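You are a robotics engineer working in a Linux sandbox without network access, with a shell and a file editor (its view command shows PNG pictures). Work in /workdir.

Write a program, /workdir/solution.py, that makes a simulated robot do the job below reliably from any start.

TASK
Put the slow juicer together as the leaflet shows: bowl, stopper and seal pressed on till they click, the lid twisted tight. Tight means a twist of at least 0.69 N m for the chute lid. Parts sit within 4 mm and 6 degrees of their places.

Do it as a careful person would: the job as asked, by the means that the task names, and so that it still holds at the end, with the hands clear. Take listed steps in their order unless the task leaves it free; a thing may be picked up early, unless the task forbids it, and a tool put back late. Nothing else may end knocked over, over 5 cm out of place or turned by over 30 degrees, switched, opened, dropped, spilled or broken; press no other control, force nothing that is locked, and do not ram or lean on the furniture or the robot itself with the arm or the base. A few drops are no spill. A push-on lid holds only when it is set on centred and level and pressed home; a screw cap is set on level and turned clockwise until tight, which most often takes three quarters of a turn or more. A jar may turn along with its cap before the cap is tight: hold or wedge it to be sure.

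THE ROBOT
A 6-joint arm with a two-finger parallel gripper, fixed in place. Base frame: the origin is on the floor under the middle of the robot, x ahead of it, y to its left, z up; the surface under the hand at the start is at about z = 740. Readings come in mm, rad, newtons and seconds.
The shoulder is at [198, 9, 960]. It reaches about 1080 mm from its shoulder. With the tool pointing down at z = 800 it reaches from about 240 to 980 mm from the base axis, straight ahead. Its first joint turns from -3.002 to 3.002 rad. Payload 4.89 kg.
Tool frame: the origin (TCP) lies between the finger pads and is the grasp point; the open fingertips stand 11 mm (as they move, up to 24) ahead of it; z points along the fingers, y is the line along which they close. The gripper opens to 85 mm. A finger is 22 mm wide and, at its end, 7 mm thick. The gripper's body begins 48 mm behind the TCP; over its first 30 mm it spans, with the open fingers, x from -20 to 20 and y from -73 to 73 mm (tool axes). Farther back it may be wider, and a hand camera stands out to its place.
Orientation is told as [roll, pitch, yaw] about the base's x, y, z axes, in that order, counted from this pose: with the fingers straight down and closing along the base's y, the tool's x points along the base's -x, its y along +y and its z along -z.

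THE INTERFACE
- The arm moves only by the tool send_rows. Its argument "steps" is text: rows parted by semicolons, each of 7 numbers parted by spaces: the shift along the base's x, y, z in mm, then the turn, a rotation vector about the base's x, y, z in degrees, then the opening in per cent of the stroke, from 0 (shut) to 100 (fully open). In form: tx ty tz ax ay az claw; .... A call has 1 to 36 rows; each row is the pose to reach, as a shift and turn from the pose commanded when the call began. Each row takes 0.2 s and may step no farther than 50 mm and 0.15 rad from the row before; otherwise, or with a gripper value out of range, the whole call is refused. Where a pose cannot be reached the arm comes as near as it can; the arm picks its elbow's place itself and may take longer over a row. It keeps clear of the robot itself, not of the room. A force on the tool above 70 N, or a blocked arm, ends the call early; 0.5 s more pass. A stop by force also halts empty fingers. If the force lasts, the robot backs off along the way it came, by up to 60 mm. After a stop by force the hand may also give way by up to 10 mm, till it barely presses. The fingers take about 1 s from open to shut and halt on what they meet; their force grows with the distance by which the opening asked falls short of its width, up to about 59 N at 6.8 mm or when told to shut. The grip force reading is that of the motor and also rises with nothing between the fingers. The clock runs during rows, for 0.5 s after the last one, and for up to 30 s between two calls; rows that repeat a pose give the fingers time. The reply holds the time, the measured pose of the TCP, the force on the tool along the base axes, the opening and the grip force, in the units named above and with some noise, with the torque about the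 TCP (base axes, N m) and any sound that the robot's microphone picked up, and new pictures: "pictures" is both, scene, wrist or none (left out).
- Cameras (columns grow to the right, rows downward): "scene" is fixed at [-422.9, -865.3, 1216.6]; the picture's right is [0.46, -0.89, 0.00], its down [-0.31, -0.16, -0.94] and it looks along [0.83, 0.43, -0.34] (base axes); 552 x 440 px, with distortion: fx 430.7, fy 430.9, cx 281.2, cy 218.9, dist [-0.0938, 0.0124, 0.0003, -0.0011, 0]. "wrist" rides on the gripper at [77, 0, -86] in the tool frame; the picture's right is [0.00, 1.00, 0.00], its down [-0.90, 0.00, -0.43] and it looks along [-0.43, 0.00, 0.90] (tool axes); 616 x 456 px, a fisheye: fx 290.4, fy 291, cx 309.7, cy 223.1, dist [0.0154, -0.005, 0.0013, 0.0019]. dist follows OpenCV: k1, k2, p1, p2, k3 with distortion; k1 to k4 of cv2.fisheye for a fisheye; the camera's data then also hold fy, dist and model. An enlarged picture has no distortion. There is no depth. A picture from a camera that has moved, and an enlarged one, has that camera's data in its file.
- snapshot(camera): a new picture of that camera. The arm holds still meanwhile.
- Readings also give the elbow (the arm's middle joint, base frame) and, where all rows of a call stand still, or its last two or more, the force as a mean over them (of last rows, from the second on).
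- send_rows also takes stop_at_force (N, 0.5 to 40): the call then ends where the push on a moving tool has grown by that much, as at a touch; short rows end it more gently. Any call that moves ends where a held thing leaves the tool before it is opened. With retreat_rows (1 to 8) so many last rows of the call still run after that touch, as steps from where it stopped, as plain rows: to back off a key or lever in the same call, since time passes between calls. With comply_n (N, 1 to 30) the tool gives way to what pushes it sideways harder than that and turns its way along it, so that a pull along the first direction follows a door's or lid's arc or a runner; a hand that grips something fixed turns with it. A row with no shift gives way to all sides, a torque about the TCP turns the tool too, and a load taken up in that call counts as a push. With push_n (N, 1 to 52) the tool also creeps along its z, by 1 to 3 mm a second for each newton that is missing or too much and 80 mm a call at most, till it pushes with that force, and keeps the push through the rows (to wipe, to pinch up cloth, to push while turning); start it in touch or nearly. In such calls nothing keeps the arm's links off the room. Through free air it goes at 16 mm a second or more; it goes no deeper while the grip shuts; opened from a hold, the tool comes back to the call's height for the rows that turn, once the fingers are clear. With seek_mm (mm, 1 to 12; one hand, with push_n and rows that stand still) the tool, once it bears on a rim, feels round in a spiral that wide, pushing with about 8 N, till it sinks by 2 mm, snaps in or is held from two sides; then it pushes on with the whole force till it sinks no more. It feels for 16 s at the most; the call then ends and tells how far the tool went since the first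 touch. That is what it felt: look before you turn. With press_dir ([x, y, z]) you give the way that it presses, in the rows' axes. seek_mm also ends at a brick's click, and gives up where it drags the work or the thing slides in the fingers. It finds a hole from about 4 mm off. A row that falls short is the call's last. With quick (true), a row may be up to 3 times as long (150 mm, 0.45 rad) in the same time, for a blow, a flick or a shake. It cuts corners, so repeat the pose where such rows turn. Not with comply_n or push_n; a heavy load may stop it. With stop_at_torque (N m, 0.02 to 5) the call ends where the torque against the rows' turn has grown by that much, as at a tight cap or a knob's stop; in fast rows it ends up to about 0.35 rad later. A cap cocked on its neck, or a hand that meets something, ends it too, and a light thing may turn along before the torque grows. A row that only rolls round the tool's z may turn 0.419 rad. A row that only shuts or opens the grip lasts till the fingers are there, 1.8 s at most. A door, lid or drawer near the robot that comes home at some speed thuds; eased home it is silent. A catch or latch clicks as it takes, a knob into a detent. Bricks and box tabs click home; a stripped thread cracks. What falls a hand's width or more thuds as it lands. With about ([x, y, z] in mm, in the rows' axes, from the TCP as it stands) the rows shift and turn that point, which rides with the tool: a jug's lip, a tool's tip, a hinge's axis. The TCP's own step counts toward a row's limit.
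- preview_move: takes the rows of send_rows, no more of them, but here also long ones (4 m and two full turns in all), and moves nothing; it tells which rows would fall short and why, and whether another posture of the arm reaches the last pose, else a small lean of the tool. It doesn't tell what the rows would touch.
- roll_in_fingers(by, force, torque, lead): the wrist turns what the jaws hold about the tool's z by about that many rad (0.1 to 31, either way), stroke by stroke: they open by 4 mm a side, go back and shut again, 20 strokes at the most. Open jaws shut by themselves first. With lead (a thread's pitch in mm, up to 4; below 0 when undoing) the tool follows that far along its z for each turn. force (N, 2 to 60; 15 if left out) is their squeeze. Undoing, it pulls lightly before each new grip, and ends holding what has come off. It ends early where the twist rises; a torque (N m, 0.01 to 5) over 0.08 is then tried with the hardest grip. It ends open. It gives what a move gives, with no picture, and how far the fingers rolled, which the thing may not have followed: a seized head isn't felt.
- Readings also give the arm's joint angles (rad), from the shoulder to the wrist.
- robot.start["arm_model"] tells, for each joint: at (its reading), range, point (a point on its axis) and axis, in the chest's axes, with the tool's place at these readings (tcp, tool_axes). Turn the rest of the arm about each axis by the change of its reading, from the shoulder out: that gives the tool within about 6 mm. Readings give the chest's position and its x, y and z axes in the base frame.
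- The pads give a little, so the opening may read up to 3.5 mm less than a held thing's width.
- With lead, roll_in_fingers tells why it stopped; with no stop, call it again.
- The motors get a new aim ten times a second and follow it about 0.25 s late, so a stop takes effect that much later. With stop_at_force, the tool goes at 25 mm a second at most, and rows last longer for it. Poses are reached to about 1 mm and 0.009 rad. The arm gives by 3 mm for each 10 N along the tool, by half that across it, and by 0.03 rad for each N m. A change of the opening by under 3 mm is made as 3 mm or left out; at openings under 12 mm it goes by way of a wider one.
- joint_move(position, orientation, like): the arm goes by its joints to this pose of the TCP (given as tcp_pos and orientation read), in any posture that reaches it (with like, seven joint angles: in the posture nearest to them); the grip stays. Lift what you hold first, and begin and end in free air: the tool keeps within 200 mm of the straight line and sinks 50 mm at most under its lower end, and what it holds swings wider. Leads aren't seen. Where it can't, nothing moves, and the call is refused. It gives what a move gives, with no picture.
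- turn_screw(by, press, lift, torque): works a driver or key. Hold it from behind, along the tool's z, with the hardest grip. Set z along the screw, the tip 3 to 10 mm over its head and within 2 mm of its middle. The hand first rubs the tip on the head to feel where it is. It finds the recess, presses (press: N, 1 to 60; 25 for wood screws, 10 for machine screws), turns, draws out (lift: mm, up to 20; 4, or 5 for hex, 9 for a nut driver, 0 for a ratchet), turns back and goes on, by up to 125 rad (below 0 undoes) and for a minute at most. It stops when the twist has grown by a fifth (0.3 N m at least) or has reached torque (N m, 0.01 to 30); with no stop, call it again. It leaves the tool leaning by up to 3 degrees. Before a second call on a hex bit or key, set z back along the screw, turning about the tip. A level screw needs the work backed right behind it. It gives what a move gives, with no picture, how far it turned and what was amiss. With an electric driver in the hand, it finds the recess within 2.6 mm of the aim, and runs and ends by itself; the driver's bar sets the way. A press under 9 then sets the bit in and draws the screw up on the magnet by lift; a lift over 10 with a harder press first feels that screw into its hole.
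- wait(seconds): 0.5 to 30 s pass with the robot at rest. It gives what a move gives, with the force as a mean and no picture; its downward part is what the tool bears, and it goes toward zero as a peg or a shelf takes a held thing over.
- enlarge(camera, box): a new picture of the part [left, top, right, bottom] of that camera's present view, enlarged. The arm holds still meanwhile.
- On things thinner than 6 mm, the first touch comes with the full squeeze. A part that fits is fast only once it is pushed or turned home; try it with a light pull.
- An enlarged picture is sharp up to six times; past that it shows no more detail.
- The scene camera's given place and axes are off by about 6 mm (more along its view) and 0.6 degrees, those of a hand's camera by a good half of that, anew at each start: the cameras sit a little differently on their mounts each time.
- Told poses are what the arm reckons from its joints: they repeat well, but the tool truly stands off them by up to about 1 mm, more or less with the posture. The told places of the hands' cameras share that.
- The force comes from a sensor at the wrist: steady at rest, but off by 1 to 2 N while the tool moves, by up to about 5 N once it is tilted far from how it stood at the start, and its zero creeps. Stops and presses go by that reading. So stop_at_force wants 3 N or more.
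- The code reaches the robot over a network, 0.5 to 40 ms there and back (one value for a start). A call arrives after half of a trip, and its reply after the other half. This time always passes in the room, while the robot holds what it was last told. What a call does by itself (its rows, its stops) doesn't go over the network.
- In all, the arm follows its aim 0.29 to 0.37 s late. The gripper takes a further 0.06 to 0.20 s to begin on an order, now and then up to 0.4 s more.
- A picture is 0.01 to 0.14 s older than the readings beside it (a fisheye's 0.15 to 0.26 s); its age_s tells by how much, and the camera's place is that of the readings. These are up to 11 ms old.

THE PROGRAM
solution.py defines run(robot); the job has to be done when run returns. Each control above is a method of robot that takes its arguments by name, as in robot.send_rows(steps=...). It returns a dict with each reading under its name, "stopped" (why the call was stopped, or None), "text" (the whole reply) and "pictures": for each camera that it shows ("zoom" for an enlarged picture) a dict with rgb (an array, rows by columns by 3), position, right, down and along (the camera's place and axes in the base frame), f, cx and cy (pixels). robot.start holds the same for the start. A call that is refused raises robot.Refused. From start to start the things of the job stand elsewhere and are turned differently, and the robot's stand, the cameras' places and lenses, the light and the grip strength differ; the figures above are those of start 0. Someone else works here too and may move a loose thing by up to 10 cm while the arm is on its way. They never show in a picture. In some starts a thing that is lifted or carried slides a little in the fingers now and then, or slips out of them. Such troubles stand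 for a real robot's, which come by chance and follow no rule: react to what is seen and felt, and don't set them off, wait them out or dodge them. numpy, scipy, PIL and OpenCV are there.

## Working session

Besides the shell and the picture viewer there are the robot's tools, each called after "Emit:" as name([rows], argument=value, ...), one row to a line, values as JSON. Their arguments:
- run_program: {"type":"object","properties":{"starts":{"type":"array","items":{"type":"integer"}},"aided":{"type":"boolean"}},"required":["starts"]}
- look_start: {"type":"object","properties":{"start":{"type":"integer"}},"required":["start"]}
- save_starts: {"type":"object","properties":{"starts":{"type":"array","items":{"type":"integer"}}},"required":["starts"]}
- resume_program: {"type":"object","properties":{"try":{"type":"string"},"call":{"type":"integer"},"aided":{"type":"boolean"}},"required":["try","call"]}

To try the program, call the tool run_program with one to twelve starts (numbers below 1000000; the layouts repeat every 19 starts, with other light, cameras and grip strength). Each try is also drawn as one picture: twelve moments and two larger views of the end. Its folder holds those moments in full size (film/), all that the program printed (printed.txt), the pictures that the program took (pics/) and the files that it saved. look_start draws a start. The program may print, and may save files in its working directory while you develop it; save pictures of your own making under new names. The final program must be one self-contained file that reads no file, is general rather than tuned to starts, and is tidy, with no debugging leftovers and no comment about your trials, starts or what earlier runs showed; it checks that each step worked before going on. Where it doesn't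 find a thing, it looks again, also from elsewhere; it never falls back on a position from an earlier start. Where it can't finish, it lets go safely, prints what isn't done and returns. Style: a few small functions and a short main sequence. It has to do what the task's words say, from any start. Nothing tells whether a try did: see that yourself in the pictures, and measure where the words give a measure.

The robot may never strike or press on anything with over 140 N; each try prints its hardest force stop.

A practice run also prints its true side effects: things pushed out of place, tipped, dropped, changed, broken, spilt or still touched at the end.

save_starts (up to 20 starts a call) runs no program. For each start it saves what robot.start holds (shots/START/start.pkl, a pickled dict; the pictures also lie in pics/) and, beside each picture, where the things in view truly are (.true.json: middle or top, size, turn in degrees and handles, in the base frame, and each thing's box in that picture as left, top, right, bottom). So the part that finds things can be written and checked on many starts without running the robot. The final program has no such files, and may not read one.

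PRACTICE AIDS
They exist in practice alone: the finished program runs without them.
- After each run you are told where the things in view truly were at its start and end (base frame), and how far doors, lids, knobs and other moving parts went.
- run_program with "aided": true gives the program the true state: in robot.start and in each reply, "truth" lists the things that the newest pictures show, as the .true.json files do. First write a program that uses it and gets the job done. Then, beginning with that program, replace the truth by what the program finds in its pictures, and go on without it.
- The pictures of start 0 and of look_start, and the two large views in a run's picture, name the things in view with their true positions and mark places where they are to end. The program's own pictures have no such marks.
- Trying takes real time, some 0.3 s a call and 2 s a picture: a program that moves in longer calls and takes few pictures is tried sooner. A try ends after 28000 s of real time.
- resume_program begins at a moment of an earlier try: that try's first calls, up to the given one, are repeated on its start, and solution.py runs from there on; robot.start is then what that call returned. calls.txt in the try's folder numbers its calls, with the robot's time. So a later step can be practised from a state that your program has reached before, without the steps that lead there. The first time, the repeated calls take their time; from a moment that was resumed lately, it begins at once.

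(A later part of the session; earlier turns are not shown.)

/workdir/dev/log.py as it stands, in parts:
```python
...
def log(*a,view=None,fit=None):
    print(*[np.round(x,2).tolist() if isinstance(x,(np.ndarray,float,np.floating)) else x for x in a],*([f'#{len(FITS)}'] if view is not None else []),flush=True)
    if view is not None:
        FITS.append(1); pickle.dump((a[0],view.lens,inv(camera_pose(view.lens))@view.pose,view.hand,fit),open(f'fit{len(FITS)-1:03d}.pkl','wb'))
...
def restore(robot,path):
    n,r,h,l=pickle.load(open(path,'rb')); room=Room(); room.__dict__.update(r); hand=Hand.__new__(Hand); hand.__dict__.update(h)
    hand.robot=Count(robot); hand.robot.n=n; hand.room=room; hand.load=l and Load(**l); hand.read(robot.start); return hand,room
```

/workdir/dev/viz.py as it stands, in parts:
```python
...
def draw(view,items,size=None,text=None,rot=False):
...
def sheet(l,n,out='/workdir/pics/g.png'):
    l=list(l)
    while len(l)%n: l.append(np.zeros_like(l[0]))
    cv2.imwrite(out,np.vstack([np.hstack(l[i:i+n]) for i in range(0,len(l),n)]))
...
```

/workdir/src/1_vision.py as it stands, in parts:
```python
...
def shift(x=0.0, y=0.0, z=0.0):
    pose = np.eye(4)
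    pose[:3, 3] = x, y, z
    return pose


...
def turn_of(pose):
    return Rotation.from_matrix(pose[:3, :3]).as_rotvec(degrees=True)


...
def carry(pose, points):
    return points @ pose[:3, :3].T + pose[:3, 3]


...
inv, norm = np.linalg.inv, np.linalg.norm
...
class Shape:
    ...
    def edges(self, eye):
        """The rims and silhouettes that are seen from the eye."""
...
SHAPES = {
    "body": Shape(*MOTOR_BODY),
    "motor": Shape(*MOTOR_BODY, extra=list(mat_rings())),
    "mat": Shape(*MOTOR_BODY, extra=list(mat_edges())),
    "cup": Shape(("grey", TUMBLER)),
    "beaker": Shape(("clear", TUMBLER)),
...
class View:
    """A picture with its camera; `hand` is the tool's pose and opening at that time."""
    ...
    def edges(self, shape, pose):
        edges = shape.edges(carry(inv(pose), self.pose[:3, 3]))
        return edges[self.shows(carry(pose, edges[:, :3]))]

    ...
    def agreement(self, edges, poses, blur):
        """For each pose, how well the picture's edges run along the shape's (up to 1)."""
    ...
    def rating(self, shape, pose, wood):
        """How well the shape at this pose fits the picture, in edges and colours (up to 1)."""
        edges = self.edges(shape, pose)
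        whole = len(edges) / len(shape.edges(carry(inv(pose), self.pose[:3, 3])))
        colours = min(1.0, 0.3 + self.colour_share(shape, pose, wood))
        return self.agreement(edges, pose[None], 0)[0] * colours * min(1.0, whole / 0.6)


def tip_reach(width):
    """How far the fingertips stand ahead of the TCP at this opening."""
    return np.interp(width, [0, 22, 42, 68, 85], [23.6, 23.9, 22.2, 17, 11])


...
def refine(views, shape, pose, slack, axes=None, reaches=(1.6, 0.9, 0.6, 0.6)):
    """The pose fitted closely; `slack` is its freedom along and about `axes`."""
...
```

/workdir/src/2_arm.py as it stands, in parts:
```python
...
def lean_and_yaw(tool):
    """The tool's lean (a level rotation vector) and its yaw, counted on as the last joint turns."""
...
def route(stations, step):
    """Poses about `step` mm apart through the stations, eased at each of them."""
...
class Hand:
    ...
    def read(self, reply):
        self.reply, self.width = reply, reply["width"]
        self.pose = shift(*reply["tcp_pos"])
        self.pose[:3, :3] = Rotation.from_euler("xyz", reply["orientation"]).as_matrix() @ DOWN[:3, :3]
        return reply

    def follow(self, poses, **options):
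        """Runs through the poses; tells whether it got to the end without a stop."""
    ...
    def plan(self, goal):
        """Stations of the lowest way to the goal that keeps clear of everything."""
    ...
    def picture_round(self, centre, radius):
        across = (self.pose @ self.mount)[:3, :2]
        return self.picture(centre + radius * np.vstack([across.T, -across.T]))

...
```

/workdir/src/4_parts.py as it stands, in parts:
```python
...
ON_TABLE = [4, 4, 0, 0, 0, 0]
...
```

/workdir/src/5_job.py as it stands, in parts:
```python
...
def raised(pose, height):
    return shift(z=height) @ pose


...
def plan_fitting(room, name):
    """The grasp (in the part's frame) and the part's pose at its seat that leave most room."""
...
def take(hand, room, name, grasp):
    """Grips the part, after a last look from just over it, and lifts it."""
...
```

```bash
cd /workdir && cat src/4_parts.py src/5_job.py dev/log.py dev/e3.py dev/viz.py; cat runs/013_start2/printed.txt | cut -c1-220
```

```text
# ----------------------------------------------------------- finding the parts

@dataclass
class Part:
    """Where a part belongs on the motor, and how the fingers take it."""
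    seat: tuple         # x and z of its foot in the motor's frame
    sink: float         # how far it goes down from first entering to its seat
    width: float        # of what the fingers close on
    tips: float         # height of the fingertips over its foot
    wall: float = 0.0   # radius of the wall that is pinched; 0 where it is taken across
    squeeze: float = 8  # by how much the opening asked falls short of the width


PARTS = {
    "cup": Part((-100.9, 8), 5, 67, 44, squeeze=4),
    "beaker": Part((100.9, 8), 5, 67, 44, squeeze=4),
    "sieve": Part((100.9, 64), 14, 69.8, 15.5, squeeze=4),
    "bowl": Part((0, 114), 48, 3, 26, wall=54.2),
    "seal": Part((0, 120.8), 46, 26, 4.5),
    "stopper": Part((84.5, 126), 14, 21.8, 15),
    "frame": Part((0, 120), 46, 4.3, 51, wall=49.3),
    "basket": Part((0, 120), 60, 3, 62, wall=42.9),
    "auger": Part((0, 134.8), 58, 13.8, 46),
    "lid": Part((0, 156), 38, 44, 68),
    "hopper": Part((0, 236), 14, 3, 35.5, wall=44),
    "pusher": Part((0, 202), 78, 27.6, 75),
}
ON_TABLE = [4, 4, 0, 0, 0, 0]
SURE = 0.4


def upside_down(name):
    return shift(z=SHAPES[name].height) @ turn(180 * X)


def peaks(view, shape, rest, half, count):
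    """The likeliest level shifts of this resting pose, by the picture's edges."""
    step = float(np.clip(half / 60, 1.5, 3))
    offsets = grid(span(half, step), span(half, step))
    edges = shape.edges(carry(inv(rest), view.pose[:3, 3]))
    scores = view.agreement(edges[::1 + len(edges) // 110], slid(rest, offsets), step / 2)
    for _ in range(count):
        best = offsets[scores.argmax()]
        scores[norm(offsets - best, axis=1) < 12] = -1
        yield slid(rest, best[None])[0]


def pin_down(view, shape, pose):
    """Fits a part on the table that is known to within a few mm."""
    upright = shift(*pose[:3, 3])
    pose = best_of(view, shape.round, slid(pose, grid(span(4, 0.8), span(4, 0.8))), 0.5)
    if abs(pose[2, 2]) < 0.9:
        pose = best_turned(view, shape, pose, span(12, 3), grid(span(6, 1), span(6, 1)), 0.7)
    elif shape.round is not shape:
        keys = shape.rims[len(shape.round.rims):]
        turns = [pose @ turn(a * Z) for a in np.arange(0, 360, 1.5)]
        pose = max(turns, key=lambda p: view.agreement(keys, p[None], 0.8)[0])
    else:
        return refine([view], shape, pose, ON_TABLE)
    return refine([view], shape, pose, [4, 4, 0, 0, 0, 2], upright)


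def sightings(view, name, rests, half, wood):
    """Rated poses of the part round these resting poses, the best first."""
    shape = SHAPES[name]
    rough = [pose for rest in rests for pose in peaks(view, shape.round, rest, half, 1 if half < 30 else 4)]
    rough.sort(key=lambda pose: -view.rating(shape.round, pose, wood))
    poses = [pin_down(view, shape, pose) for pose in rough[:2]]
    return sorted(((view.rating(shape, pose, wood), pose) for pose in poses), key=lambda s: -s[0])


def middle(name, pose):
    return carry(pose, SHAPES[name].height / 2 * Z)


def taken(room, name, pose):
    """Whether another part is known to stand at this spot of the table."""
    return any(norm(middle(name, pose) - middle(other, at)) < 0.8 * SHAPES[other].radius
               for other, at in room.parts.items() if other != name)


def survey(hand, room, names):
    """Looks over the table round the motor and notes where these parts stand."""
    spots = [room.motor @ shift(x, y) for x, y in
             ((260, -140), (260, 130), (0, 170), (-260, 160), (-260, -140), (0, -170))]
    views = [hand.look(carry(spot, 30 * Z), 200, 430) for spot in spots]
    room.wood = np.median([view.tone[::9, ::9] ** 2 + 2 for view in views], axis=(0, 1, 2))
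    found = []
    for name, (view, spot) in itertools.product(names, zip(views, spots)):
        rest = spot @ upside_down(name) if name == "stopper" else spot
        found += [(rating, name, pose) for rating, pose in sightings(view, name, [rest], 230, room.wood)]
    for rating, name, pose in sorted(found, key=lambda s: -s[0]):
        if rating > SURE and name not in room.parts and not taken(room, name, pose):
            room.parts[name] = pose
            log("survey", name, rating, middle(name, pose))


# ------------------------------------------------------------ taking and placing

PAD = 4.0   # the point of the pads that bears on a part lies this far behind the fingertips


def corner_depth(lean):
    """How far the fingertip's lowest corner lies under that point when the tool leans."""
    return PAD * np.cos(np.radians(lean)) + 11 * abs(np.sin(np.radians(lean)))


def tool_at(point, yaw, lean, width):
    """The tool's pose with its pads on this point."""
    return shift(*point) @ turn(yaw * Z) @ turn(lean * Y) @ DOWN @ shift(z=PAD - tip_reach(width))


def raised(pose, height):
    return shift(z=height) @ pose


def open_for(part):
    return min(STROKE, part.width + 26)


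def let_go_for(part):
    return min(STROKE, part.width + 14)


def seat_of(room, name):
    x, z = PARTS[name].seat
    return room.motor @ shift(x, 0, z)


def strain(tools):
    """A cost for poses that bring the last joint near its end."""
    return np.abs(arm_posture(tools)[1]) / 40 + np.maximum(0, np.abs(arm_posture(tools)[1]) - 140) / 2


def space_over(room, tools, width, heights, skip):
    return np.min([room.clearance(raised(tools, h), hand_balls(width), skip) for h in heights], axis=0)


def plan_fitting(room, name):
    """The grasp (in the part's frame) and the part's pose at its seat that leave most room."""
    part, shape, start = PARTS[name], SHAPES[name], room.parts[name]
    leans = (0, -8, -16, -24, -32, -40)
    choices = grid(np.arange(0, 360, 15), leans, (1, -1) if part.wall else (0,))
    grasps = np.array([turn(spin * Z) @ tool_at([0, side * part.wall, part.tips + corner_depth(lean)],
                                                0, lean, part.width) for spin, lean, side in choices])

    def cost(tools, width, rise, skip):
        space = space_over(room, tools, width, (0, rise / 2, rise), skip)
        return strain(tools) + np.maximum(0, 22 - space) + 10 * np.maximum(0, 5 - space)
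    costs = cost(start @ grasps, open_for(part), 70, [name]) + np.abs(choices[:, 1]) * 0.8
    if name == "bowl":
        costs += 40 * np.abs(np.sin(np.radians(choices[:, 0]))) ** 4
    seats = seat_of(room, name) @ np.array([turn(a * Z) for a in np.arange(0, 360 if shape.round is shape else 1, 15)])
    best = []
    for i in np.argsort(costs)[:12 if len(seats) > 1 else None]:
        at_seat = cost(seats @ grasps[i], let_go_for(part), part.sink + 15, [name])
        best.append((costs[i] + at_seat.min(), grasps[i], seats[at_seat.argmin()]))
    total, grasp, seat = min(best, key=lambda plan: plan[0])
    log("plan", name, total, lean_and_yaw(start @ grasp), lean_and_yaw(seat @ grasp))
    if total > 1000:
        raise Mishap(f"the {name} is out of reach")
    return grasp, seat


def see_again(hand, room, name, half):
    """Fits the part afresh from where the hand is; fails if it is no longer there."""
    shape, pose = SHAPES[name], room.parts[name]
    points = carry(pose, shape.hull)
    view = hand.picture(np.vstack([points + half * way for way in (X, -X, Y, -Y)]))
    rating, seen = sightings(view, name, [pose], half, room.wood)[0]
    log("see", name, rating, seen[:3, 3], seen[:3, 3] - pose[:3, 3], view=view, fit=(name, seen))
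    if rating < SURE:
        raise Mishap(f"the {name} is not where it was")
    room.parts[name] = seen


def gauge(hand, room):
    """Measures where the part really sits in the fingers."""
    load, shape = hand.load, SHAPES[hand.load.name]
    points = carry(hand.pose @ load.pose, shape.hull)
    view = hand.picture(np.vstack([points + 8 * way for way in (X, -X, Y, -Y, -Z)]))
    pads = view.hand[0] @ shift(z=tip_reach(hand.width) - 2 * PAD)
    inner = inv(pads) @ view.hand[0] @ load.pose
    for half, step, blur in ((12, 2, 1.2), (2.1, 0.7, 0.4)):
        moves = [shift(x, 0, z) @ turn(1.5 * a * Y) for x, z, a in grid(*[span(half, step)] * 3)]
        inner = inv(pads) @ best_of(view, shape, pads @ np.array(moves) @ inner, blur)
    pose = refine([view], shape, pads @ inner, [1, 0.5, 1, 0.5, 1, 0.5], pads)
    rating, pose = view.rating(shape, pose, room.wood), inv(view.hand[0]) @ pose
    log("gauge", load.name, rating, pose[:3, 3] - load.pose[:3, 3], turn_of(pose @ inv(load.pose)), hand.width,
        view=view, fit=(load.name, view.hand[0] @ pose))
    load.pose = pose


def take(hand, room, name, grasp):
    """Grips the part, after a last look from just over it, and lifts it."""
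    part = PARTS[name]
    hand.opening = open_for(part)
    hand.travel(raised(room.parts[name] @ grasp, 70))
    see_again(hand, room, name, 14)
    goal = room.parts[name] @ grasp
    hand.glide(raised(goal, 40))
    if not hand.glide(goal, 6, stop_at_force=6):
        raise Mishap(f"the fingers met something over the {name}")
    see_again(hand, room, name, 5)
    hand.settle(room.parts[name] @ grasp)
    hand.fingers(part.width - part.squeeze)
    log("grip", name, hand.width, hand.reply["finger_force"], hand.reply["contact_force"])
    hand.load = Load(name, inv(hand.pose) @ room.parts.pop(name), hand.width)
    gauge(hand, room)
    hand.glide(raised(hand.pose, 70), 15)


def release(hand, room):
    """Opens the fingers where the part now rests and draws them off upward."""
    load, hand.load = hand.load, None
    room.parts[load.name] = hand.pose @ load.pose
    hand.fingers(let_go_for(PARTS[load.name]))
    hand.glide(raised(hand.pose, 55), 15)


def lower(hand, room, target, sink):
    """Brings the held part over its target and down till it touches; gives the height left."""
    hand.travel(raised(target @ inv(hand.load.pose), sink + 15))
    gauge(hand, room)
    goal = target @ inv(hand.load.pose)
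    hand.settle(raised(goal, sink + 6))
    hand.glide(raised(goal, -6), 4, stop_at_force=5)
    log("lowered", carry(inv(target), (hand.pose @ hand.load.pose)[:3, 3]), hand.reply["contact_force"], hand.reply["stopped"])
    return hand.pose[2, 3] - goal[2, 3]


def inspect(hand, room, name):
    """Fits the part at its seat; gives how far off it is, in mm and degrees."""
    shape, seat = SHAPES[name], seat_of(room, name)
    hand.face(carry(seat, shape.height * Z), 200, heading(-hand.pose[:3, 0]), -15)
    view = hand.picture(carry(room.parts[name], shape.hull * 1.15))
    pose = room.parts[name]
    pose = best_of(view, shape, np.array([shift(*o) @ pose for o in grid(*[span(4, 1)] * 3)]), 0.5)
    pose = refine([view], shape, pose, [2, 2, 2, 1, 1, 1])
    room.parts[name] = pose
    log("inspect", name, view.rating(shape, pose, room.wood), carry(inv(seat), pose[:3, 3]), angle_between(pose[:3, 2], Z), view=view, fit=(name, pose))


import pickle, os
FITS=[]
def log(*a,view=None,fit=None):
    print(*[np.round(x,2).tolist() if isinstance(x,(np.ndarray,float,np.floating)) else x for x in a],*([f'#{len(FITS)}'] if view is not None else []),flush=True)
    if view is not None:
        FITS.append(1); pickle.dump((a[0],view.lens,inv(camera_pose(view.lens))@view.pose,view.hand,fit),open(f'fit{len(FITS)-1:03d}.pkl','wb'))
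class Count:
    def __init__(s,r): s.r=r; s.n=0; s.start=r.start; s.Refused=r.Refused
    def __getattr__(s,k):
        f=getattr(s.r,k)
        def g(**kw):
            s.n+=1; r=f(**kw)
            extra={a:b for a,b in r.items() if a not in KNOWN and 'times' not in a}
            if extra or (r['stopped'] and 'as much as was asked' not in r['stopped']): print('   !',s.n,k,r.get('t'),r['stopped'],extra)
            return r
        return g
KNOWN={'stopped','text','t','tcp_pos','orientation','contact_force','ft_torque','width','finger_force','joint angles','elbow','chest position','chest axes','pictures',"joints allow a turn about the tool's z of",'truth','taken'}
def save(hand,room,tag):
    hand.follow([hand.pose]); n=hand.robot.n
    pickle.dump((n,room.__dict__,{k:v for k,v in hand.__dict__.items() if k not in('robot','room','load')},hand.load and hand.load.__dict__),open(f'ck_{tag}.pkl','wb')); print('== checkpoint',tag,'call',n,'t',hand.reply['t'])
def restore(robot,path):
    n,r,h,l=pickle.load(open(path,'rb')); room=Room(); room.__dict__.update(r); hand=Hand.__new__(Hand); hand.__dict__.update(h)
    hand.robot=Count(robot); hand.robot.n=n; hand.room=room; hand.load=l and Load(**l); hand.read(robot.start); return hand,room
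def run(robot):
    room=Room(); hand=Hand(Count(robot),room)
    find_juicer(hand,room); log('motor',room.motor[:3,3],heading(room.motor[:3,0]),hand.correction[:3,3],turn_of(hand.correction))
    survey(hand,room,PARTS); save(hand,room,'survey')
    for name in ['cup','beaker','sieve','bowl']:
        grasp,seat=plan_fitting(room,name)
        take(hand,room,name,grasp)
        lower(hand,room,seat,PARTS[name].sink)
        if name=='bowl':
            save(hand,room,'bowl_down')
            for f in (10,20,30,40,50):
                hand.follow([hand.pose]*5,push_n=f); log('push',f,carry(inv(seat),(hand.pose@hand.load.pose)[:3,3]),hand.reply['contact_force'],hand.reply['ft_torque'])
            hand.follow([hand.pose]*5,push_n=2)
        release(hand,room); inspect(hand,room,name); save(hand,room,name)
import sys,pickle,json,glob,time,os; sys.path.insert(0,'/workdir')
import numpy as np,cv2
exec(''.join(open(f).read() for f in sorted(glob.glob('/workdir/src/[1-9]*.py'))))
def draw(view,items,size=None,text=None,rot=False):
    im=(255*(view.lens['rgb']/255.)**.7).astype(np.uint8)[:,:,::-1].copy()
    for name,pose in items:
        e=view.edges(SHAPES[name],pose)
        for u in view.pixels(carry(pose,e[:,:3])): cv2.circle(im,np.int32(u.round()),1,(255,255,0),-1)
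    if rot: im=im[::-1,::-1].copy()
    if size: im=cv2.resize(im,(size,size),interpolation=cv2.INTER_AREA)
    if text: cv2.putText(im,text,(3,14),0,.45,(0,255,255),1)
    return im
def sheet(l,n,out='/workdir/pics/g.png'):
    l=list(l)
    while len(l)%n: l.append(np.zeros_like(l[0]))
    cv2.imwrite(out,np.vstack([np.hstack(l[i:i+n]) for i in range(0,len(l),n)]))
def truth(i):
    T={}
    for f in glob.glob(f'/workdir/shots/{i}/pics/*.true.json'):
        for t in json.load(open(f))['things']:
            if t['name'].startswith(('chute','juice','pulp','froth','wiper','strainer','auger','hopper','pusher','spout','shaft')): T[t['name'].split()[-1]]=t
    return T
def tune(pairs,circles,reach=1.0,its=3):
    """pairs: (view,pose,shape); circles: (r,z,x,arc). prints refined r,z"""
    out=[]
    for r0,z0,x0,arc in circles:
        p=np.array([r0,z0,x0],float)
        for it in range(its):
            obs=[]
            for v,P,sh in pairs:
                e0=ring(r0,z0,x0,arc=arc); eye=carry(inv(P),v.pose[:3,3]); ok=sh.shows(e0[:,:3],eye)&v.shows(carry(P,e0[:,:3]))
                if ok.sum()<4: continue
                e0=e0[ok]; rad=unit((e0[:,:3]-[x0,0,0])*[1,1,0]); mk=lambda p,e0=e0,rad=rad:e0[:,:3]+rad*(p[0]-r0)+[p[2]-x0,0,p[1]-z0]
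                obs.append((v,P,mk,*v.match(np.c_[mk(p),e0[:,3:]],P,reach*(1-.25*it))))
            if not obs: break
            f=lambda q:np.concatenate([((v.pixels(carry(P,mk(q)))-fd)*w).sum(1) for v,P,mk,fd,w in obs]+[(q-[r0,z0,x0])*[.3,.3,.3 if x0 else 100]])
            r=least_squares(f,p,loss='cauchy',f_scale=.2); p=r.x
        if obs:
            tr=np.concatenate([norm(w,axis=1)*v.scale(P[:3,3]) for v,P,mk,fd,w in obs])
            out.append(f"({r0},{z0})->({p[0]:.2f},{p[1]:.2f}{f',x{p[2]:.2f}' if x0 else ''}) n{len(tr)} t{tr.mean():.2f} e{np.median(abs(r.fun)):.2f}")
    return out
motor [501.35, -545.59, 740.0] -135.11 [-0.05, 0.34, -1.29] [0.06, 0.27, -0.0]
survey seal 0.96 [391.67, -412.4, 747.0]
survey hopper 0.88 [659.01, -614.09, 762.0]
survey cup 0.87 [538.35, -253.07, 775.0]
survey sieve 0.86 [264.31, -562.63, 754.0]
survey beaker 0.77 [170.19, -642.03, 775.0]
survey bowl 0.76 [702.46, -339.38, 766.0]
survey frame 0.72 [267.31, -739.06, 770.0]
survey stopper 0.7 [315.59, -443.97, 754.0]
survey basket 0.69 [436.09, -796.02, 776.5]
survey auger 0.67 [475.54, -358.26, 769.8]
survey lid 0.54 [890.65, -523.97, 788.5]
survey pusher 0.45 [578.7, -712.31, 784.0]
   ! 28 send_rows 73.2 None {'mean force': [1.28, -0.4, -0.69]}
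== checkpoint survey call 28 t 73.2
plan cup 1.73 [-0.0, -0.0, -45.11] [-0.0, 0.0, -120.11]
see cup 0.69 [538.21, -253.15, 740.0] [-0.14, -0.08, 0.0] #0
see cup 0.65 [538.18, -252.99, 740.0] [-0.03, 0.16, 0.0] #1
   ! 37 send_rows 86.3 None {'mean force': [1.51, -0.3, -0.25]}
grip cup 67.2 21.6 [1.3, -0.4, -0.3]
gauge cup 0.33 [2.21, 0.27, -2.99] [-0.31, -0.22, 0.0] 67.2 #2
gauge cup 0.11 [15.03, 0.23, -13.09] [0.05, 4.02, 0.06] 65.3 #3
   ! 45 send_rows 100.9 stopped in row 3: the force on the tool changed by as much as was asked; the commanded pose now lies on the row's line, as far along as the tool got {'stopped in row 3': "the force on the tool cha
lowered [-0.2, -0.95, 10.49] [2.2, 2.1, -1.6] stopped in row 3: the force on the tool changed by as much as was asked; the commanded pose now lies on the row's line, as far along as the tool got
   ! 46 send_rows 102.5 None {'mean force': [1.01, -0.48, -0.39]}
inspect cup 0.08 [-3.53, -0.19, 7.58] 0.68 #4
   ! 50 send_rows 107.0 None {'mean force': [0.52, -1.23, -0.7]}
== checkpoint cup call 50 t 107.0
plan beaker 2.54 [-0.0, 0.0, -90.11] [0.0, -0.0, 29.89]
see beaker 0.59 [170.17, -641.81, 740.0] [-0.02, 0.22, 0.0] #5
see beaker 0.58 [170.24, -641.22, 740.0] [0.07, 0.58, 0.0] #6
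   ! 59 send_rows 121.6 None {'mean force': [0.3, -0.92, -0.12]}
grip beaker 66.5 16.1 [0.3, -1.0, 0.0]
gauge beaker 0.62 [0.09, -0.19, 0.65] [0.03, -0.24, -0.0] 66.5 #7
gauge beaker 0.64 [0.12, -0.02, -0.11] [0.07, 0.02, 0.0] 66.5 #8
   ! 68 send_rows 139.1 stopped in row 7: the force on the tool changed by as much as was asked; the commanded pose now lies on the row's line, as far along as the tool got {'stopped in row 7': "the force on the tool cha
lowered [0.31, -0.17, 0.46] [0.2, -0.5, 0.5] stopped in row 7: the force on the tool changed by as much as was asked; the commanded pose now lies on the row's line, as far along as the tool got
   ! 69 send_rows 140.7 None {'mean force': [0.36, -0.43, 0.38]}
inspect beaker 0.72 [0.44, -0.29, 1.02] 0.16 #9
   ! 73 send_rows 145.4 None {'mean force': [0.49, -0.21, -0.69]}
== checkpoint beaker call 73 t 145.4
plan sieve 13.47 [-0.0, 0.0, -90.11] [-0.0, 0.0, -105.11]
see sieve 0.84 [264.82, -562.25, 740.0] [0.51, 0.38, 0.0] #10
see sieve 0.75 [264.53, -561.92, 740.0] [-0.29, 0.32, 0.0] #11
   ! 82 send_rows 160.8 None {'mean force': [0.71, -0.24, -0.31]}
grip sieve 70.0 21.2 [0.8, -0.1, -0.1]
gauge sieve 0.54 [-1.03, -0.61, 2.57] [0.08, -1.14, 0.01] 70.0 #12
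gauge sieve 0.7 [1.44, -0.46, -1.56] [-0.02, 0.94, -0.0] 69.5 #13
   ! 90 send_rows 172.6 stopped in row 10: the force on the tool changed by as much as was asked; the commanded pose now lies on the row's line, as far along as the tool got {'stopped in row 10': "the force on the tool c
lowered [0.23, 0.3, -0.01] [-0.3, -0.4, 0.4] stopped in row 10: the force on the tool changed by as much as was asked; the commanded pose now lies on the row's line, as far along as the tool got
   ! 91 send_rows 174.2 None {'mean force': [-0.03, -0.26, 0.41]}
inspect sieve 0.86 [1.28, 0.29, 0.46] 0.3 #14
   ! 95 send_rows 178.9 None {'mean force': [-0.25, -1.08, -0.45]}
== checkpoint sieve call 95 t 178.9
plan bowl 6.52 [-0.0, -0.0, -43.75] [-0.0, 0.0, -120.11]
see bowl 0.61 [701.73, -339.09, 740.0] [-0.73, 0.29, 0.0] #15
see bowl 0.46 [702.02, -339.03, 740.0] [0.3, 0.07, 0.0] #16
   ! 103 send_rows 211.1 None {'out of reach, approached as far as the arm can': 'row 24 (row 24: joint 6 at its end (1 is at the shoulder); short by 3.0 mm and 0.052 rad)'}
   ! 104 send_rows 212.2 None {'out of reach, approached as far as the arm can': 'row 2 (row 2: joint 6 at its end (1 is at the shoulder); short by 4.0 mm and 0.035 rad)'}
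   ! 105 send_rows 213.2 None {'out of reach, approached as far as the arm can': 'row 2 (row 2: joint 6 at its end (1 is at the shoulder); short by 4.0 mm and 0.035 rad)'}
   ! 106 send_rows 215.0 None {'mean force': [0.6, -0.7, 0.83]}
grip bowl 4.1 52.8 [0.5, -0.6, 0.5]
gauge bowl 0.33 [3.14, 0.27, -3.48] [-0.22, 0.11, 0.01] 4.1 #17
   ! 109 send_rows 224.3 None {'mean force': [0.83, 0.1, -2.12]}
gauge bowl 0.35 [-0.05, 0.44, 0.83] [0.05, -0.27, 0.07] 4.1 #18
   ! 114 send_rows 231.4 stopped in row 16: the force on the tool changed by as much as was asked; the commanded pose now lies on the row's line, as far along as the tool got {'stopped in row 16': "the force on the tool 
lowered [-0.64, 0.39, 14.71] [0.8, 0.0, -1.4] stopped in row 16: the force on the tool changed by as much as was asked; the commanded pose now lies on the row's line, as far along as the tool got
   ! 115 send_rows 232.2 None {'mean force': [0.66, -0.33, -0.3]}
== checkpoint bowl_down call 115 t 232.2
   ! 116 send_rows 233.8 None {'mean force': [-0.18, -0.17, 6.02]}
push 10 [-0.5, 0.31, 14.08] [-0.9, -0.3, 7.3] [0.43, -0.41, 0.09]
   ! 117 send_rows 235.5 None {'mean force': [-2.85, -1.68, 11.78]}
push 20 [1.23, 0.54, 8.94] [-4.0, -1.7, 13.0] [0.47, -0.61, 0.05]
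   ! 118 send_rows 237.1 None {'mean force': [-7.93, 1.85, 25.53]}
push 30 [1.46, 0.38, 8.69] [-8.7, 2.3, 27.7] [0.37, -0.84, -0.02]
   ! 119 send_rows 238.7 None {'mean force': [-11.24, 7.1, 36.2]}
push 40 [2.09, -0.07, 7.63] [-12.1, 8.0, 37.2] [0.16, -0.88, -0.06]
   ! 120 send_rows 240.4 None {'mean force': [-15.17, 10.0, 46.55]}
push 50 [2.47, -0.28, 7.48] [-15.4, 10.5, 48.5] [-0.02, -0.87, -0.08]
   ! 121 send_rows 242.0 None {'mean force': [-4.97, -0.55, 12.06]}
   ! 122 send_rows 244.2 None {'mean force': [0.31, -0.56, -1.02]}
inspect bowl 0.47 [-0.02, 2.47, 4.43] 1.25 #19
   ! 126 send_rows 249.0 None {'mean force': [0.41, 0.05, -0.73]}
== checkpoint bowl call 126 t 249.0
```

```bash
cd /workdir && cat > dev/fits.py <<'EOF'
# usage: python dev/fits.py run n1 n2 ... [cols=3] [size=500]
exec(open('/workdir/dev/viz.py').read())
def load(run,n):
    tag,lens,corr,hand,fit=pickle.load(open(f'/workdir/runs/{run}/fit{int(n):03d}.pkl','rb'))
    return tag,View(lens,corr,hand),fit
if __name__=='__main__' and len(sys.argv)>2:
    run=sys.argv[1]; ns=[a for a in sys.argv[2:] if '=' not in a]; o=dict(a.split('=') for a in sys.argv[2:] if '=' in a)
    ims=[]
    for n in ns:
        tag,v,fit=load(run,n); ims.append(draw(v,[fit] if fit and not o.get('raw') else [],int(o.get('size',500)),f'{n} {tag} {fit and fit[0]}'))
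    sheet(ims,int(o.get('cols',3)))
EOF
python dev/fits.py 013_start2 0 1 2 3 4 12 ; cp pics/g.png pics/g1.png; python dev/fits.py 013_start2 15 16 17 18 19 13
```

```text
(no output)
```

View /workdir/pics/g1.png

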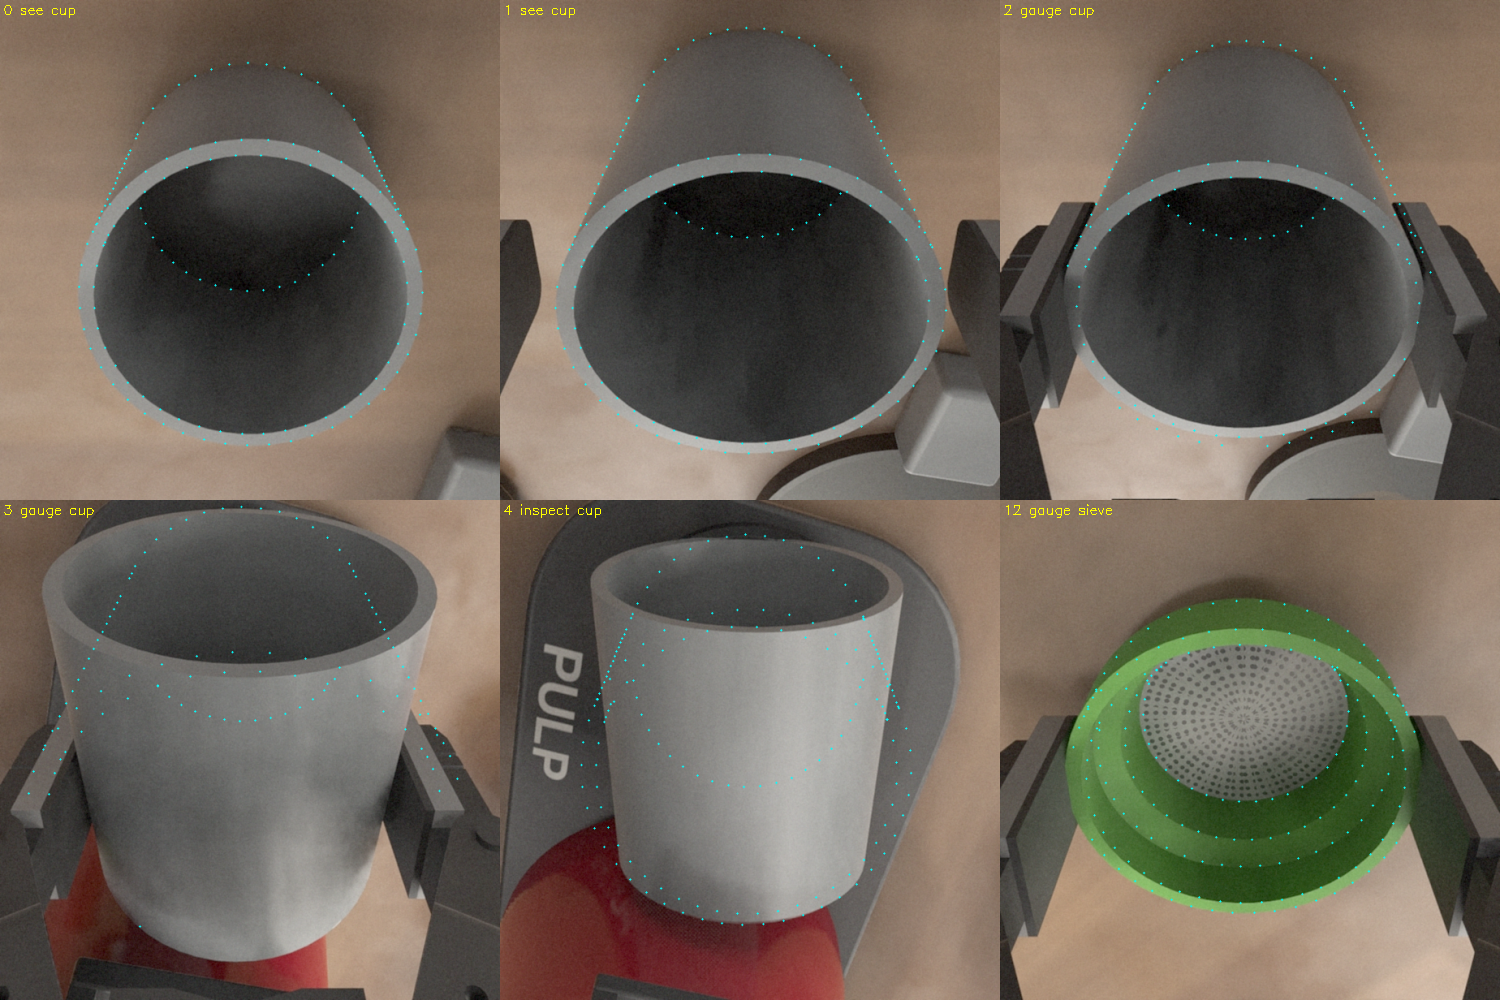

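View /workdir/pics/g.png

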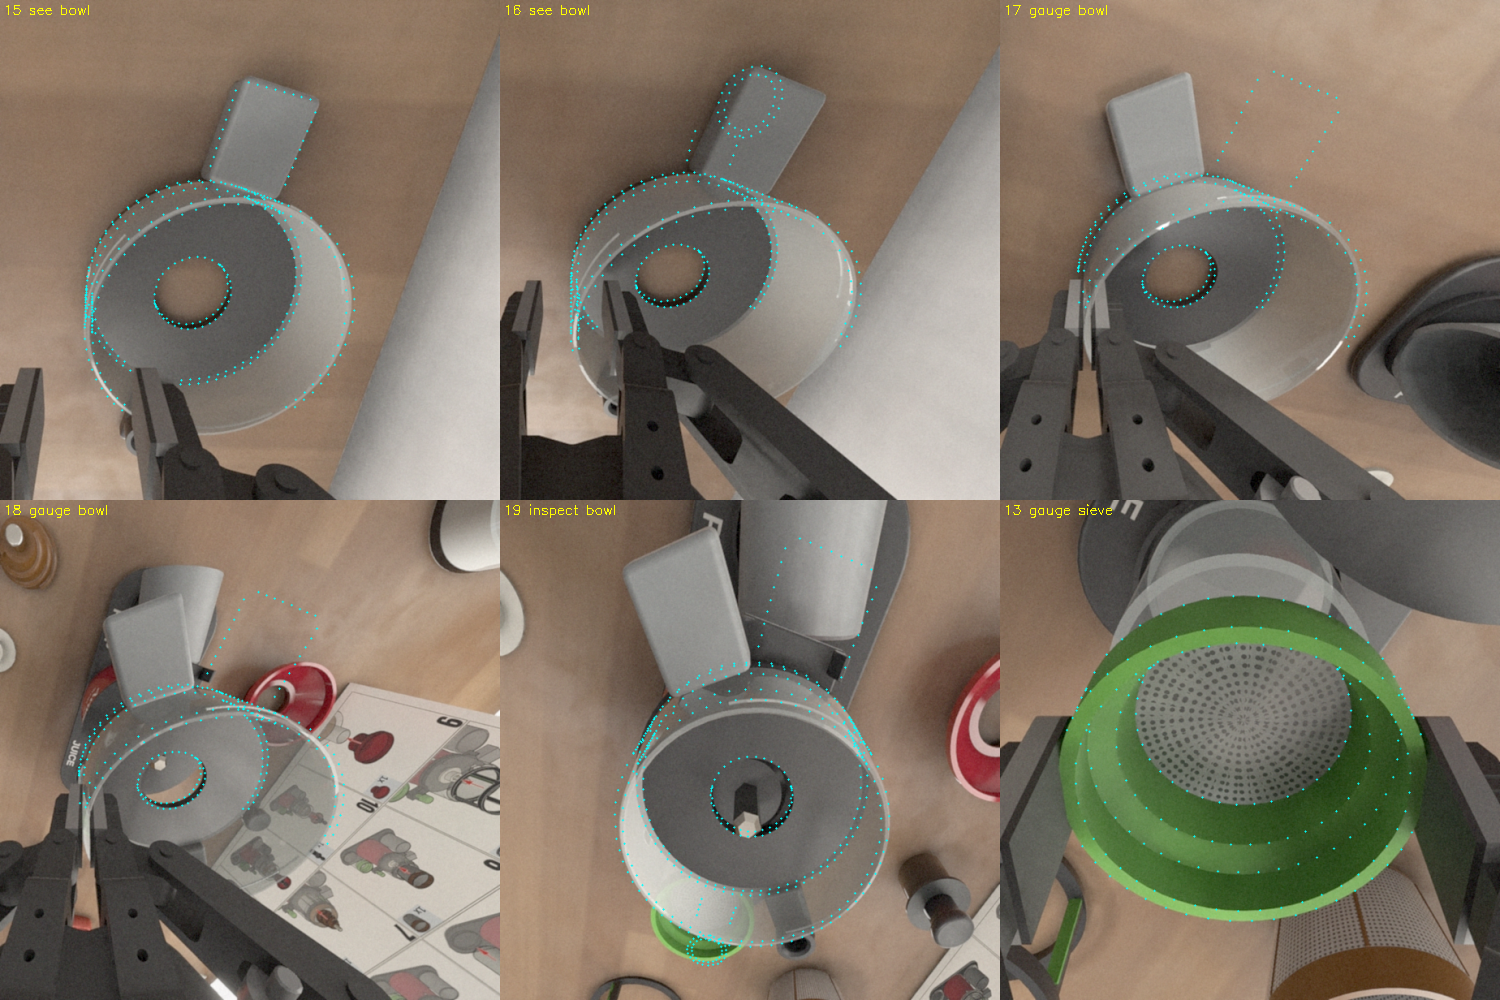

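```bash
cd /workdir && ls runs/013_start2 runs/013_start2/film; sed -n 29,50p runs/013_start2/calls.txt | cut -c1-400
```

```text
runs/013_start2:
calls.txt
ck_beaker.pkl
ck_bowl.pkl
ck_bowl_down.pkl
ck_cup.pkl
ck_sieve.pkl
ck_survey.pkl
film
film.png
fit000.pkl
fit001.pkl
fit002.pkl
fit003.pkl
fit004.pkl
fit005.pkl
fit006.pkl
fit007.pkl
fit008.pkl
fit009.pkl
fit010.pkl
fit011.pkl
fit012.pkl
fit013.pkl
fit014.pkl
fit015.pkl
fit016.pkl
fit017.pkl
fit018.pkl
fit019.pkl
pics
printed.txt
solution.py

runs/013_start2/film:
00_0s.png
01_12s.png
02_39s.png
03_51s.png
04_81s.png
05_96s.png
06_118s.png
07_139s.png
08_161s.png
09_186s.png
10_224s.png
11_249s.png
29 76.7 s send_rows
30 76.7 s enlarge
31 78.0 s send_rows
32 80.9 s send_rows
33 81.0 s enlarge
34 82.1 s send_rows
35 83.1 s send_rows
36 84.1 s send_rows
37 86.3 s send_rows
38 86.4 s enlarge
39 88.8 s send_rows
40 96.1 s send_rows
41 96.1 s enlarge
42 97.7 s send_rows
43 98.7 s send_rows
44 99.8 s send_rows
45 100.9 s send_rows
46 102.5 s send_rows
47 104.5 s send_rows
48 106.0 s send_rows
49 106.1 s enlarge
50 107.0 s send_rows
```

View /workdir/runs/013_start2/film.png

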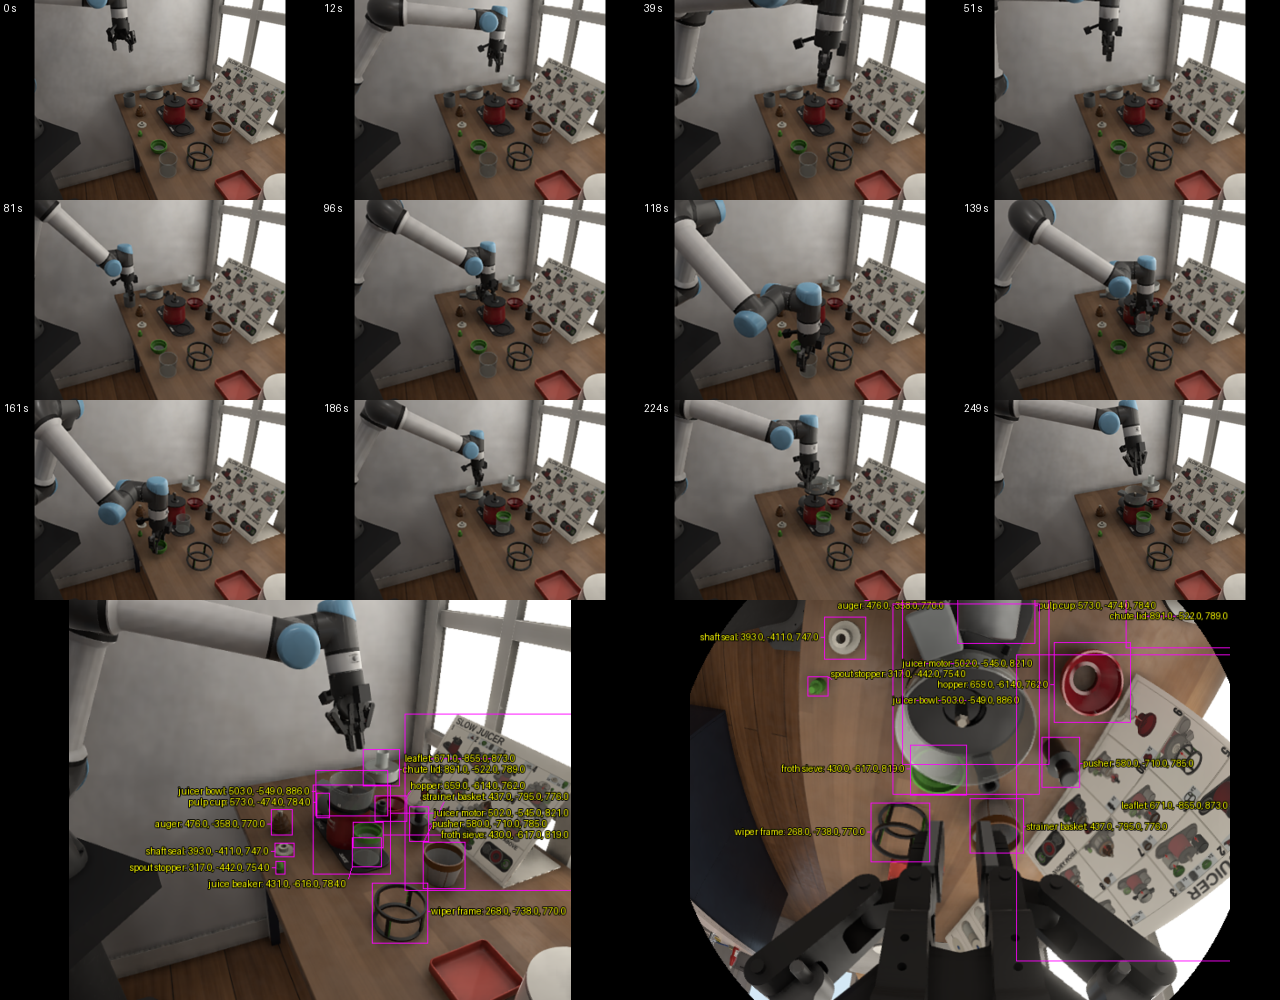

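```bash
cd /workdir && sed -i "s/if a not in KNOWN and 'times' not in a/if a not in KNOWN and 'times' not in a and 'stopped in row' not in a/; s/'truth','taken'/'truth','taken','mean force'/" dev/log.py && cat > dev/e4.py <<'EOF'
def run(robot):
    hand,room=restore(robot,'/workdir/runs/013_start2/ck_survey.pkl')
    name='cup'
    grasp,seat=plan_fitting(room,name)
    take(hand,room,name,grasp)
    goal=raised(seat@inv(hand.load.pose),20)
    way=hand.plan(goal)
    for w in way: log('way',carry(inv(room.motor),w[:3,3]),lean_and_yaw(w))
    poses=route(way,30)
    for i in range(0,len(poses),3):
        hand.follow(poses[i:i+3])
        v=hand.picture_round(hand.pose[:3,3],80)
        log('step',carry(inv(room.motor),hand.pose[:3,3]),hand.width,hand.reply['contact_force'],view=v,fit=(name,hand.pose@hand.load.pose))
EOF
./build.sh dev/log.py dev/e4.py; cat build.sh
```

```text
#!/bin/bash
cd /workdir; cat src/[1-9]*.py "$@" > solution.py; python3 -m py_compile solution.py
```

Emit:
resume_program(try="013_start2", call=28)

```text
start 2: the program ran to its end; ended at 102 s after 31 calls; force stops 0; side effects: sj cup is still touched; picture: runs/014_start2/film.png
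truly, at the start (base frame, mm): juice beaker middle [171.0, -641.0, 775.0], turned 93.0 degrees; pulp cup middle [539.0, -252.0, 775.0], turned -158.0 degrees; froth sieve middle [266.0, -562.0, 754.0], turned -54.0 degrees; wiper frame middle [268.0, -738.0, 770.0], turned -13.0 degrees; strainer basket middle [437.0, -795.0, 776.0], turned -38.0 degrees; auger middle [476.0, -358.0, 770.0], turned -97.0 degrees; hopper middle [659.0, -614.0, 762.0], turned 95.0 degrees; pusher middle [580.0, -710.0, 785.0], turned 63.0 degrees; juicer bowl middle [703.0, -339.0, 766.0], turned -59.0 degrees; spout stopper middle [317.0, -442.0, 754.0], turned 47.0 degrees; shaft seal middle [393.0, -411.0, 747.0], turned -3.0 degrees; chute lid middle [891.0, -522.0, 789.0], turned -10.0 degrees; juicer motor middle [502.0, -544.0, 821.0], turned -135.0 degrees
truly, at the end (base frame, mm): juice beaker middle [171.0, -641.0, 775.0], turned 93.0 degrees; pulp cup middle [578.0, -465.0, 817.0], turned 139.0 degrees; froth sieve middle [266.0, -562.0, 754.0], turned -54.0 degrees; wiper frame middle [268.0, -738.0, 770.0], turned -13.0 degrees; strainer basket middle [437.0, -795.0, 776.0], turned -38.0 degrees; auger middle [476.0, -358.0, 770.0], turned -97.0 degrees; hopper middle [659.0, -614.0, 762.0], turned 95.0 degrees; pusher middle [580.0, -710.0, 785.0], turned 63.0 degrees; juicer bowl middle [703.0, -339.0, 766.0], turned -59.0 degrees; spout stopper middle [317.0, -442.0, 754.0], turned 47.0 degrees; shaft seal middle [393.0, -411.0, 747.0], turned -3.0 degrees; chute lid middle [891.0, -522.0, 789.0], turned -10.0 degrees; juicer motor middle [502.0, -545.0, 821.0], turned -135.0 degrees; leaflet middle [671.0, -855.0, 873.0], turned -135.0 degrees
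plan cup 1.73 [-0.0, -0.0, -45.11] [-0.0, 0.0, -120.11]
see cup 0.74 [538.48, -253.09, 740.0] [0.13, -0.01, 0.0] #0
see cup 0.65 [538.11, -252.75, 740.0] [-0.37, 0.34, 0.0] #1
grip cup 67.2 21.3 [0.9, -1.6, 2.5]
gauge cup 0.41 [3.75, 0.61, -2.15] [-0.75, 1.38, 0.0] 67.2 #2
way [-232.32, -181.84, 130.8] [0.12, -0.12, -45.09]
way [-232.32, -181.84, 190.0] [0.12, -0.12, -45.09]
way [-98.67, -0.08, 190.0] [-0.81, 1.13, -120.09]
way [-98.67, -0.08, 87.62] [-0.81, 1.13, -120.09]
step [-232.46, -182.27, 190.6] 67.2 [0.3, -1.1, -1.3] #3
step [-220.33, -165.27, 189.9] 67.2 [-0.2, 0.0, -1.0] #4
step [-203.9, -143.53, 190.2] 67.2 [0.3, -0.7, -1.1] #5
step [-182.25, -113.86, 189.7] 67.2 [1.0, -0.6, -1.7] #6
step [-157.42, -79.59, 189.8] 67.2 [0.7, 0.1, -0.8] #7
step [-133.65, -47.8, 189.9] 67.2 [0.3, -0.6, -1.4] #8
step [-114.89, -21.74, 190.2] 67.2 [-0.5, 0.1, -0.8] #9
step [-102.9, -5.88, 190.0] 67.2 [0.7, -0.6, -1.0] #10
step [-101.57, -0.43, 160.1] 67.2 [4.4, 8.1, 15.3] #11
step [-95.42, 0.92, 80.4] 64.8 [1.4, 0.0, -1.0] #12
```

```bash
cd /workdir && cat > /tmp/t1.py <<'EOF'
exec(open('/workdir/dev/fits.py').read().split("if __name__")[0])
ims=[]
room=pickle.load(open('/workdir/runs/013_start2/ck_survey.pkl','rb'))[1]
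for run,a,b in (('014_start2',1,2),('013_start2',1,2),('013_start2',6,7),('013_start2',11,12)):
    _,v0,(name,p0)=load(run,a); _,v,(name,p1)=load(run,b); sh=SHAPES[name]
    pads=v.hand[0]@shift(z=tip_reach(v.hand[1])-8)
    p=refine([v],sh,p0,[1,0.5,1,0.5,1,0.5],pads)
    q=refine([v],sh,p0,ON_TABLE)
    for k,x in (('prior',p0),('coarse',p1),('refined',p),('table',q)):
        print(name,k,np.round(v.rating(sh,x,room['wood']),2),np.round(v.agreement(v.edges(sh,x),x[None],0),2),np.round(carry(inv(pads),x[:3,3])-carry(inv(pads),p0[:3,3]),2),np.round(turn_of(inv(pads)@x@inv(p0)@pads),2))
    ims.append(draw(v,[(name,p)]))
sheet(ims,2)
EOF
python /tmp/t1.py
```

```text
cup prior 0.21 [0.21] [0. 0. 0.] [ 0. -0. -0.]
cup coarse 0.41 [0.41] [ 3.6   0.24 -2.48] [-0.86  1.4  -0.06]
cup refined 0.68 [0.68] [-0.62 -1.68  0.31] [ 0.08 -0.37  0.  ]
cup table 0.63 [0.63] [ 0.04 -1.7  -0.01] [ 0. -0. -0.]
cup prior 0.22 [0.22] [0. 0. 0.] [ 0.  0. -0.]
cup coarse 0.33 [0.33] [ 1.82 -0.08 -2.83] [-0.28 -0.18  0.03]
cup refined 0.63 [0.63] [-0.1  -1.15  0.58] [ 0.03 -0.15 -0.01]
cup table 0.57 [0.57] [ 0.39 -1.21 -0.  ] [ 0.  0. -0.]
beaker prior 0.44 [0.44] [0. 0. 0.] [ 0.  0. -0.]
beaker coarse 0.62 [0.62] [-0.47 -0.35  0.57] [-0.06 -0.22 -0.09]
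beaker refined 0.63 [0.63] [-0.48 -0.35  0.57] [-0.05 -0.23 -0.01]
beaker table 0.56 [0.56] [ 0.01 -0.31 -0.  ] [ 0.  0. -0.]
sieve prior 0.24 [0.24] [0. 0. 0.] [-0. -0. -0.]
sieve coarse 0.54 [0.54] [-1.81 -0.78  2.31] [ 0.02 -1.14  0.04]
sieve refined 0.75 [0.75] [-0.3  -1.24  0.8 ] [-0.03 -0.18 -0.02]
sieve table 0.69 [0.69] [ 0.14 -1.27 -0.  ] [-0. -0. -0.]
```

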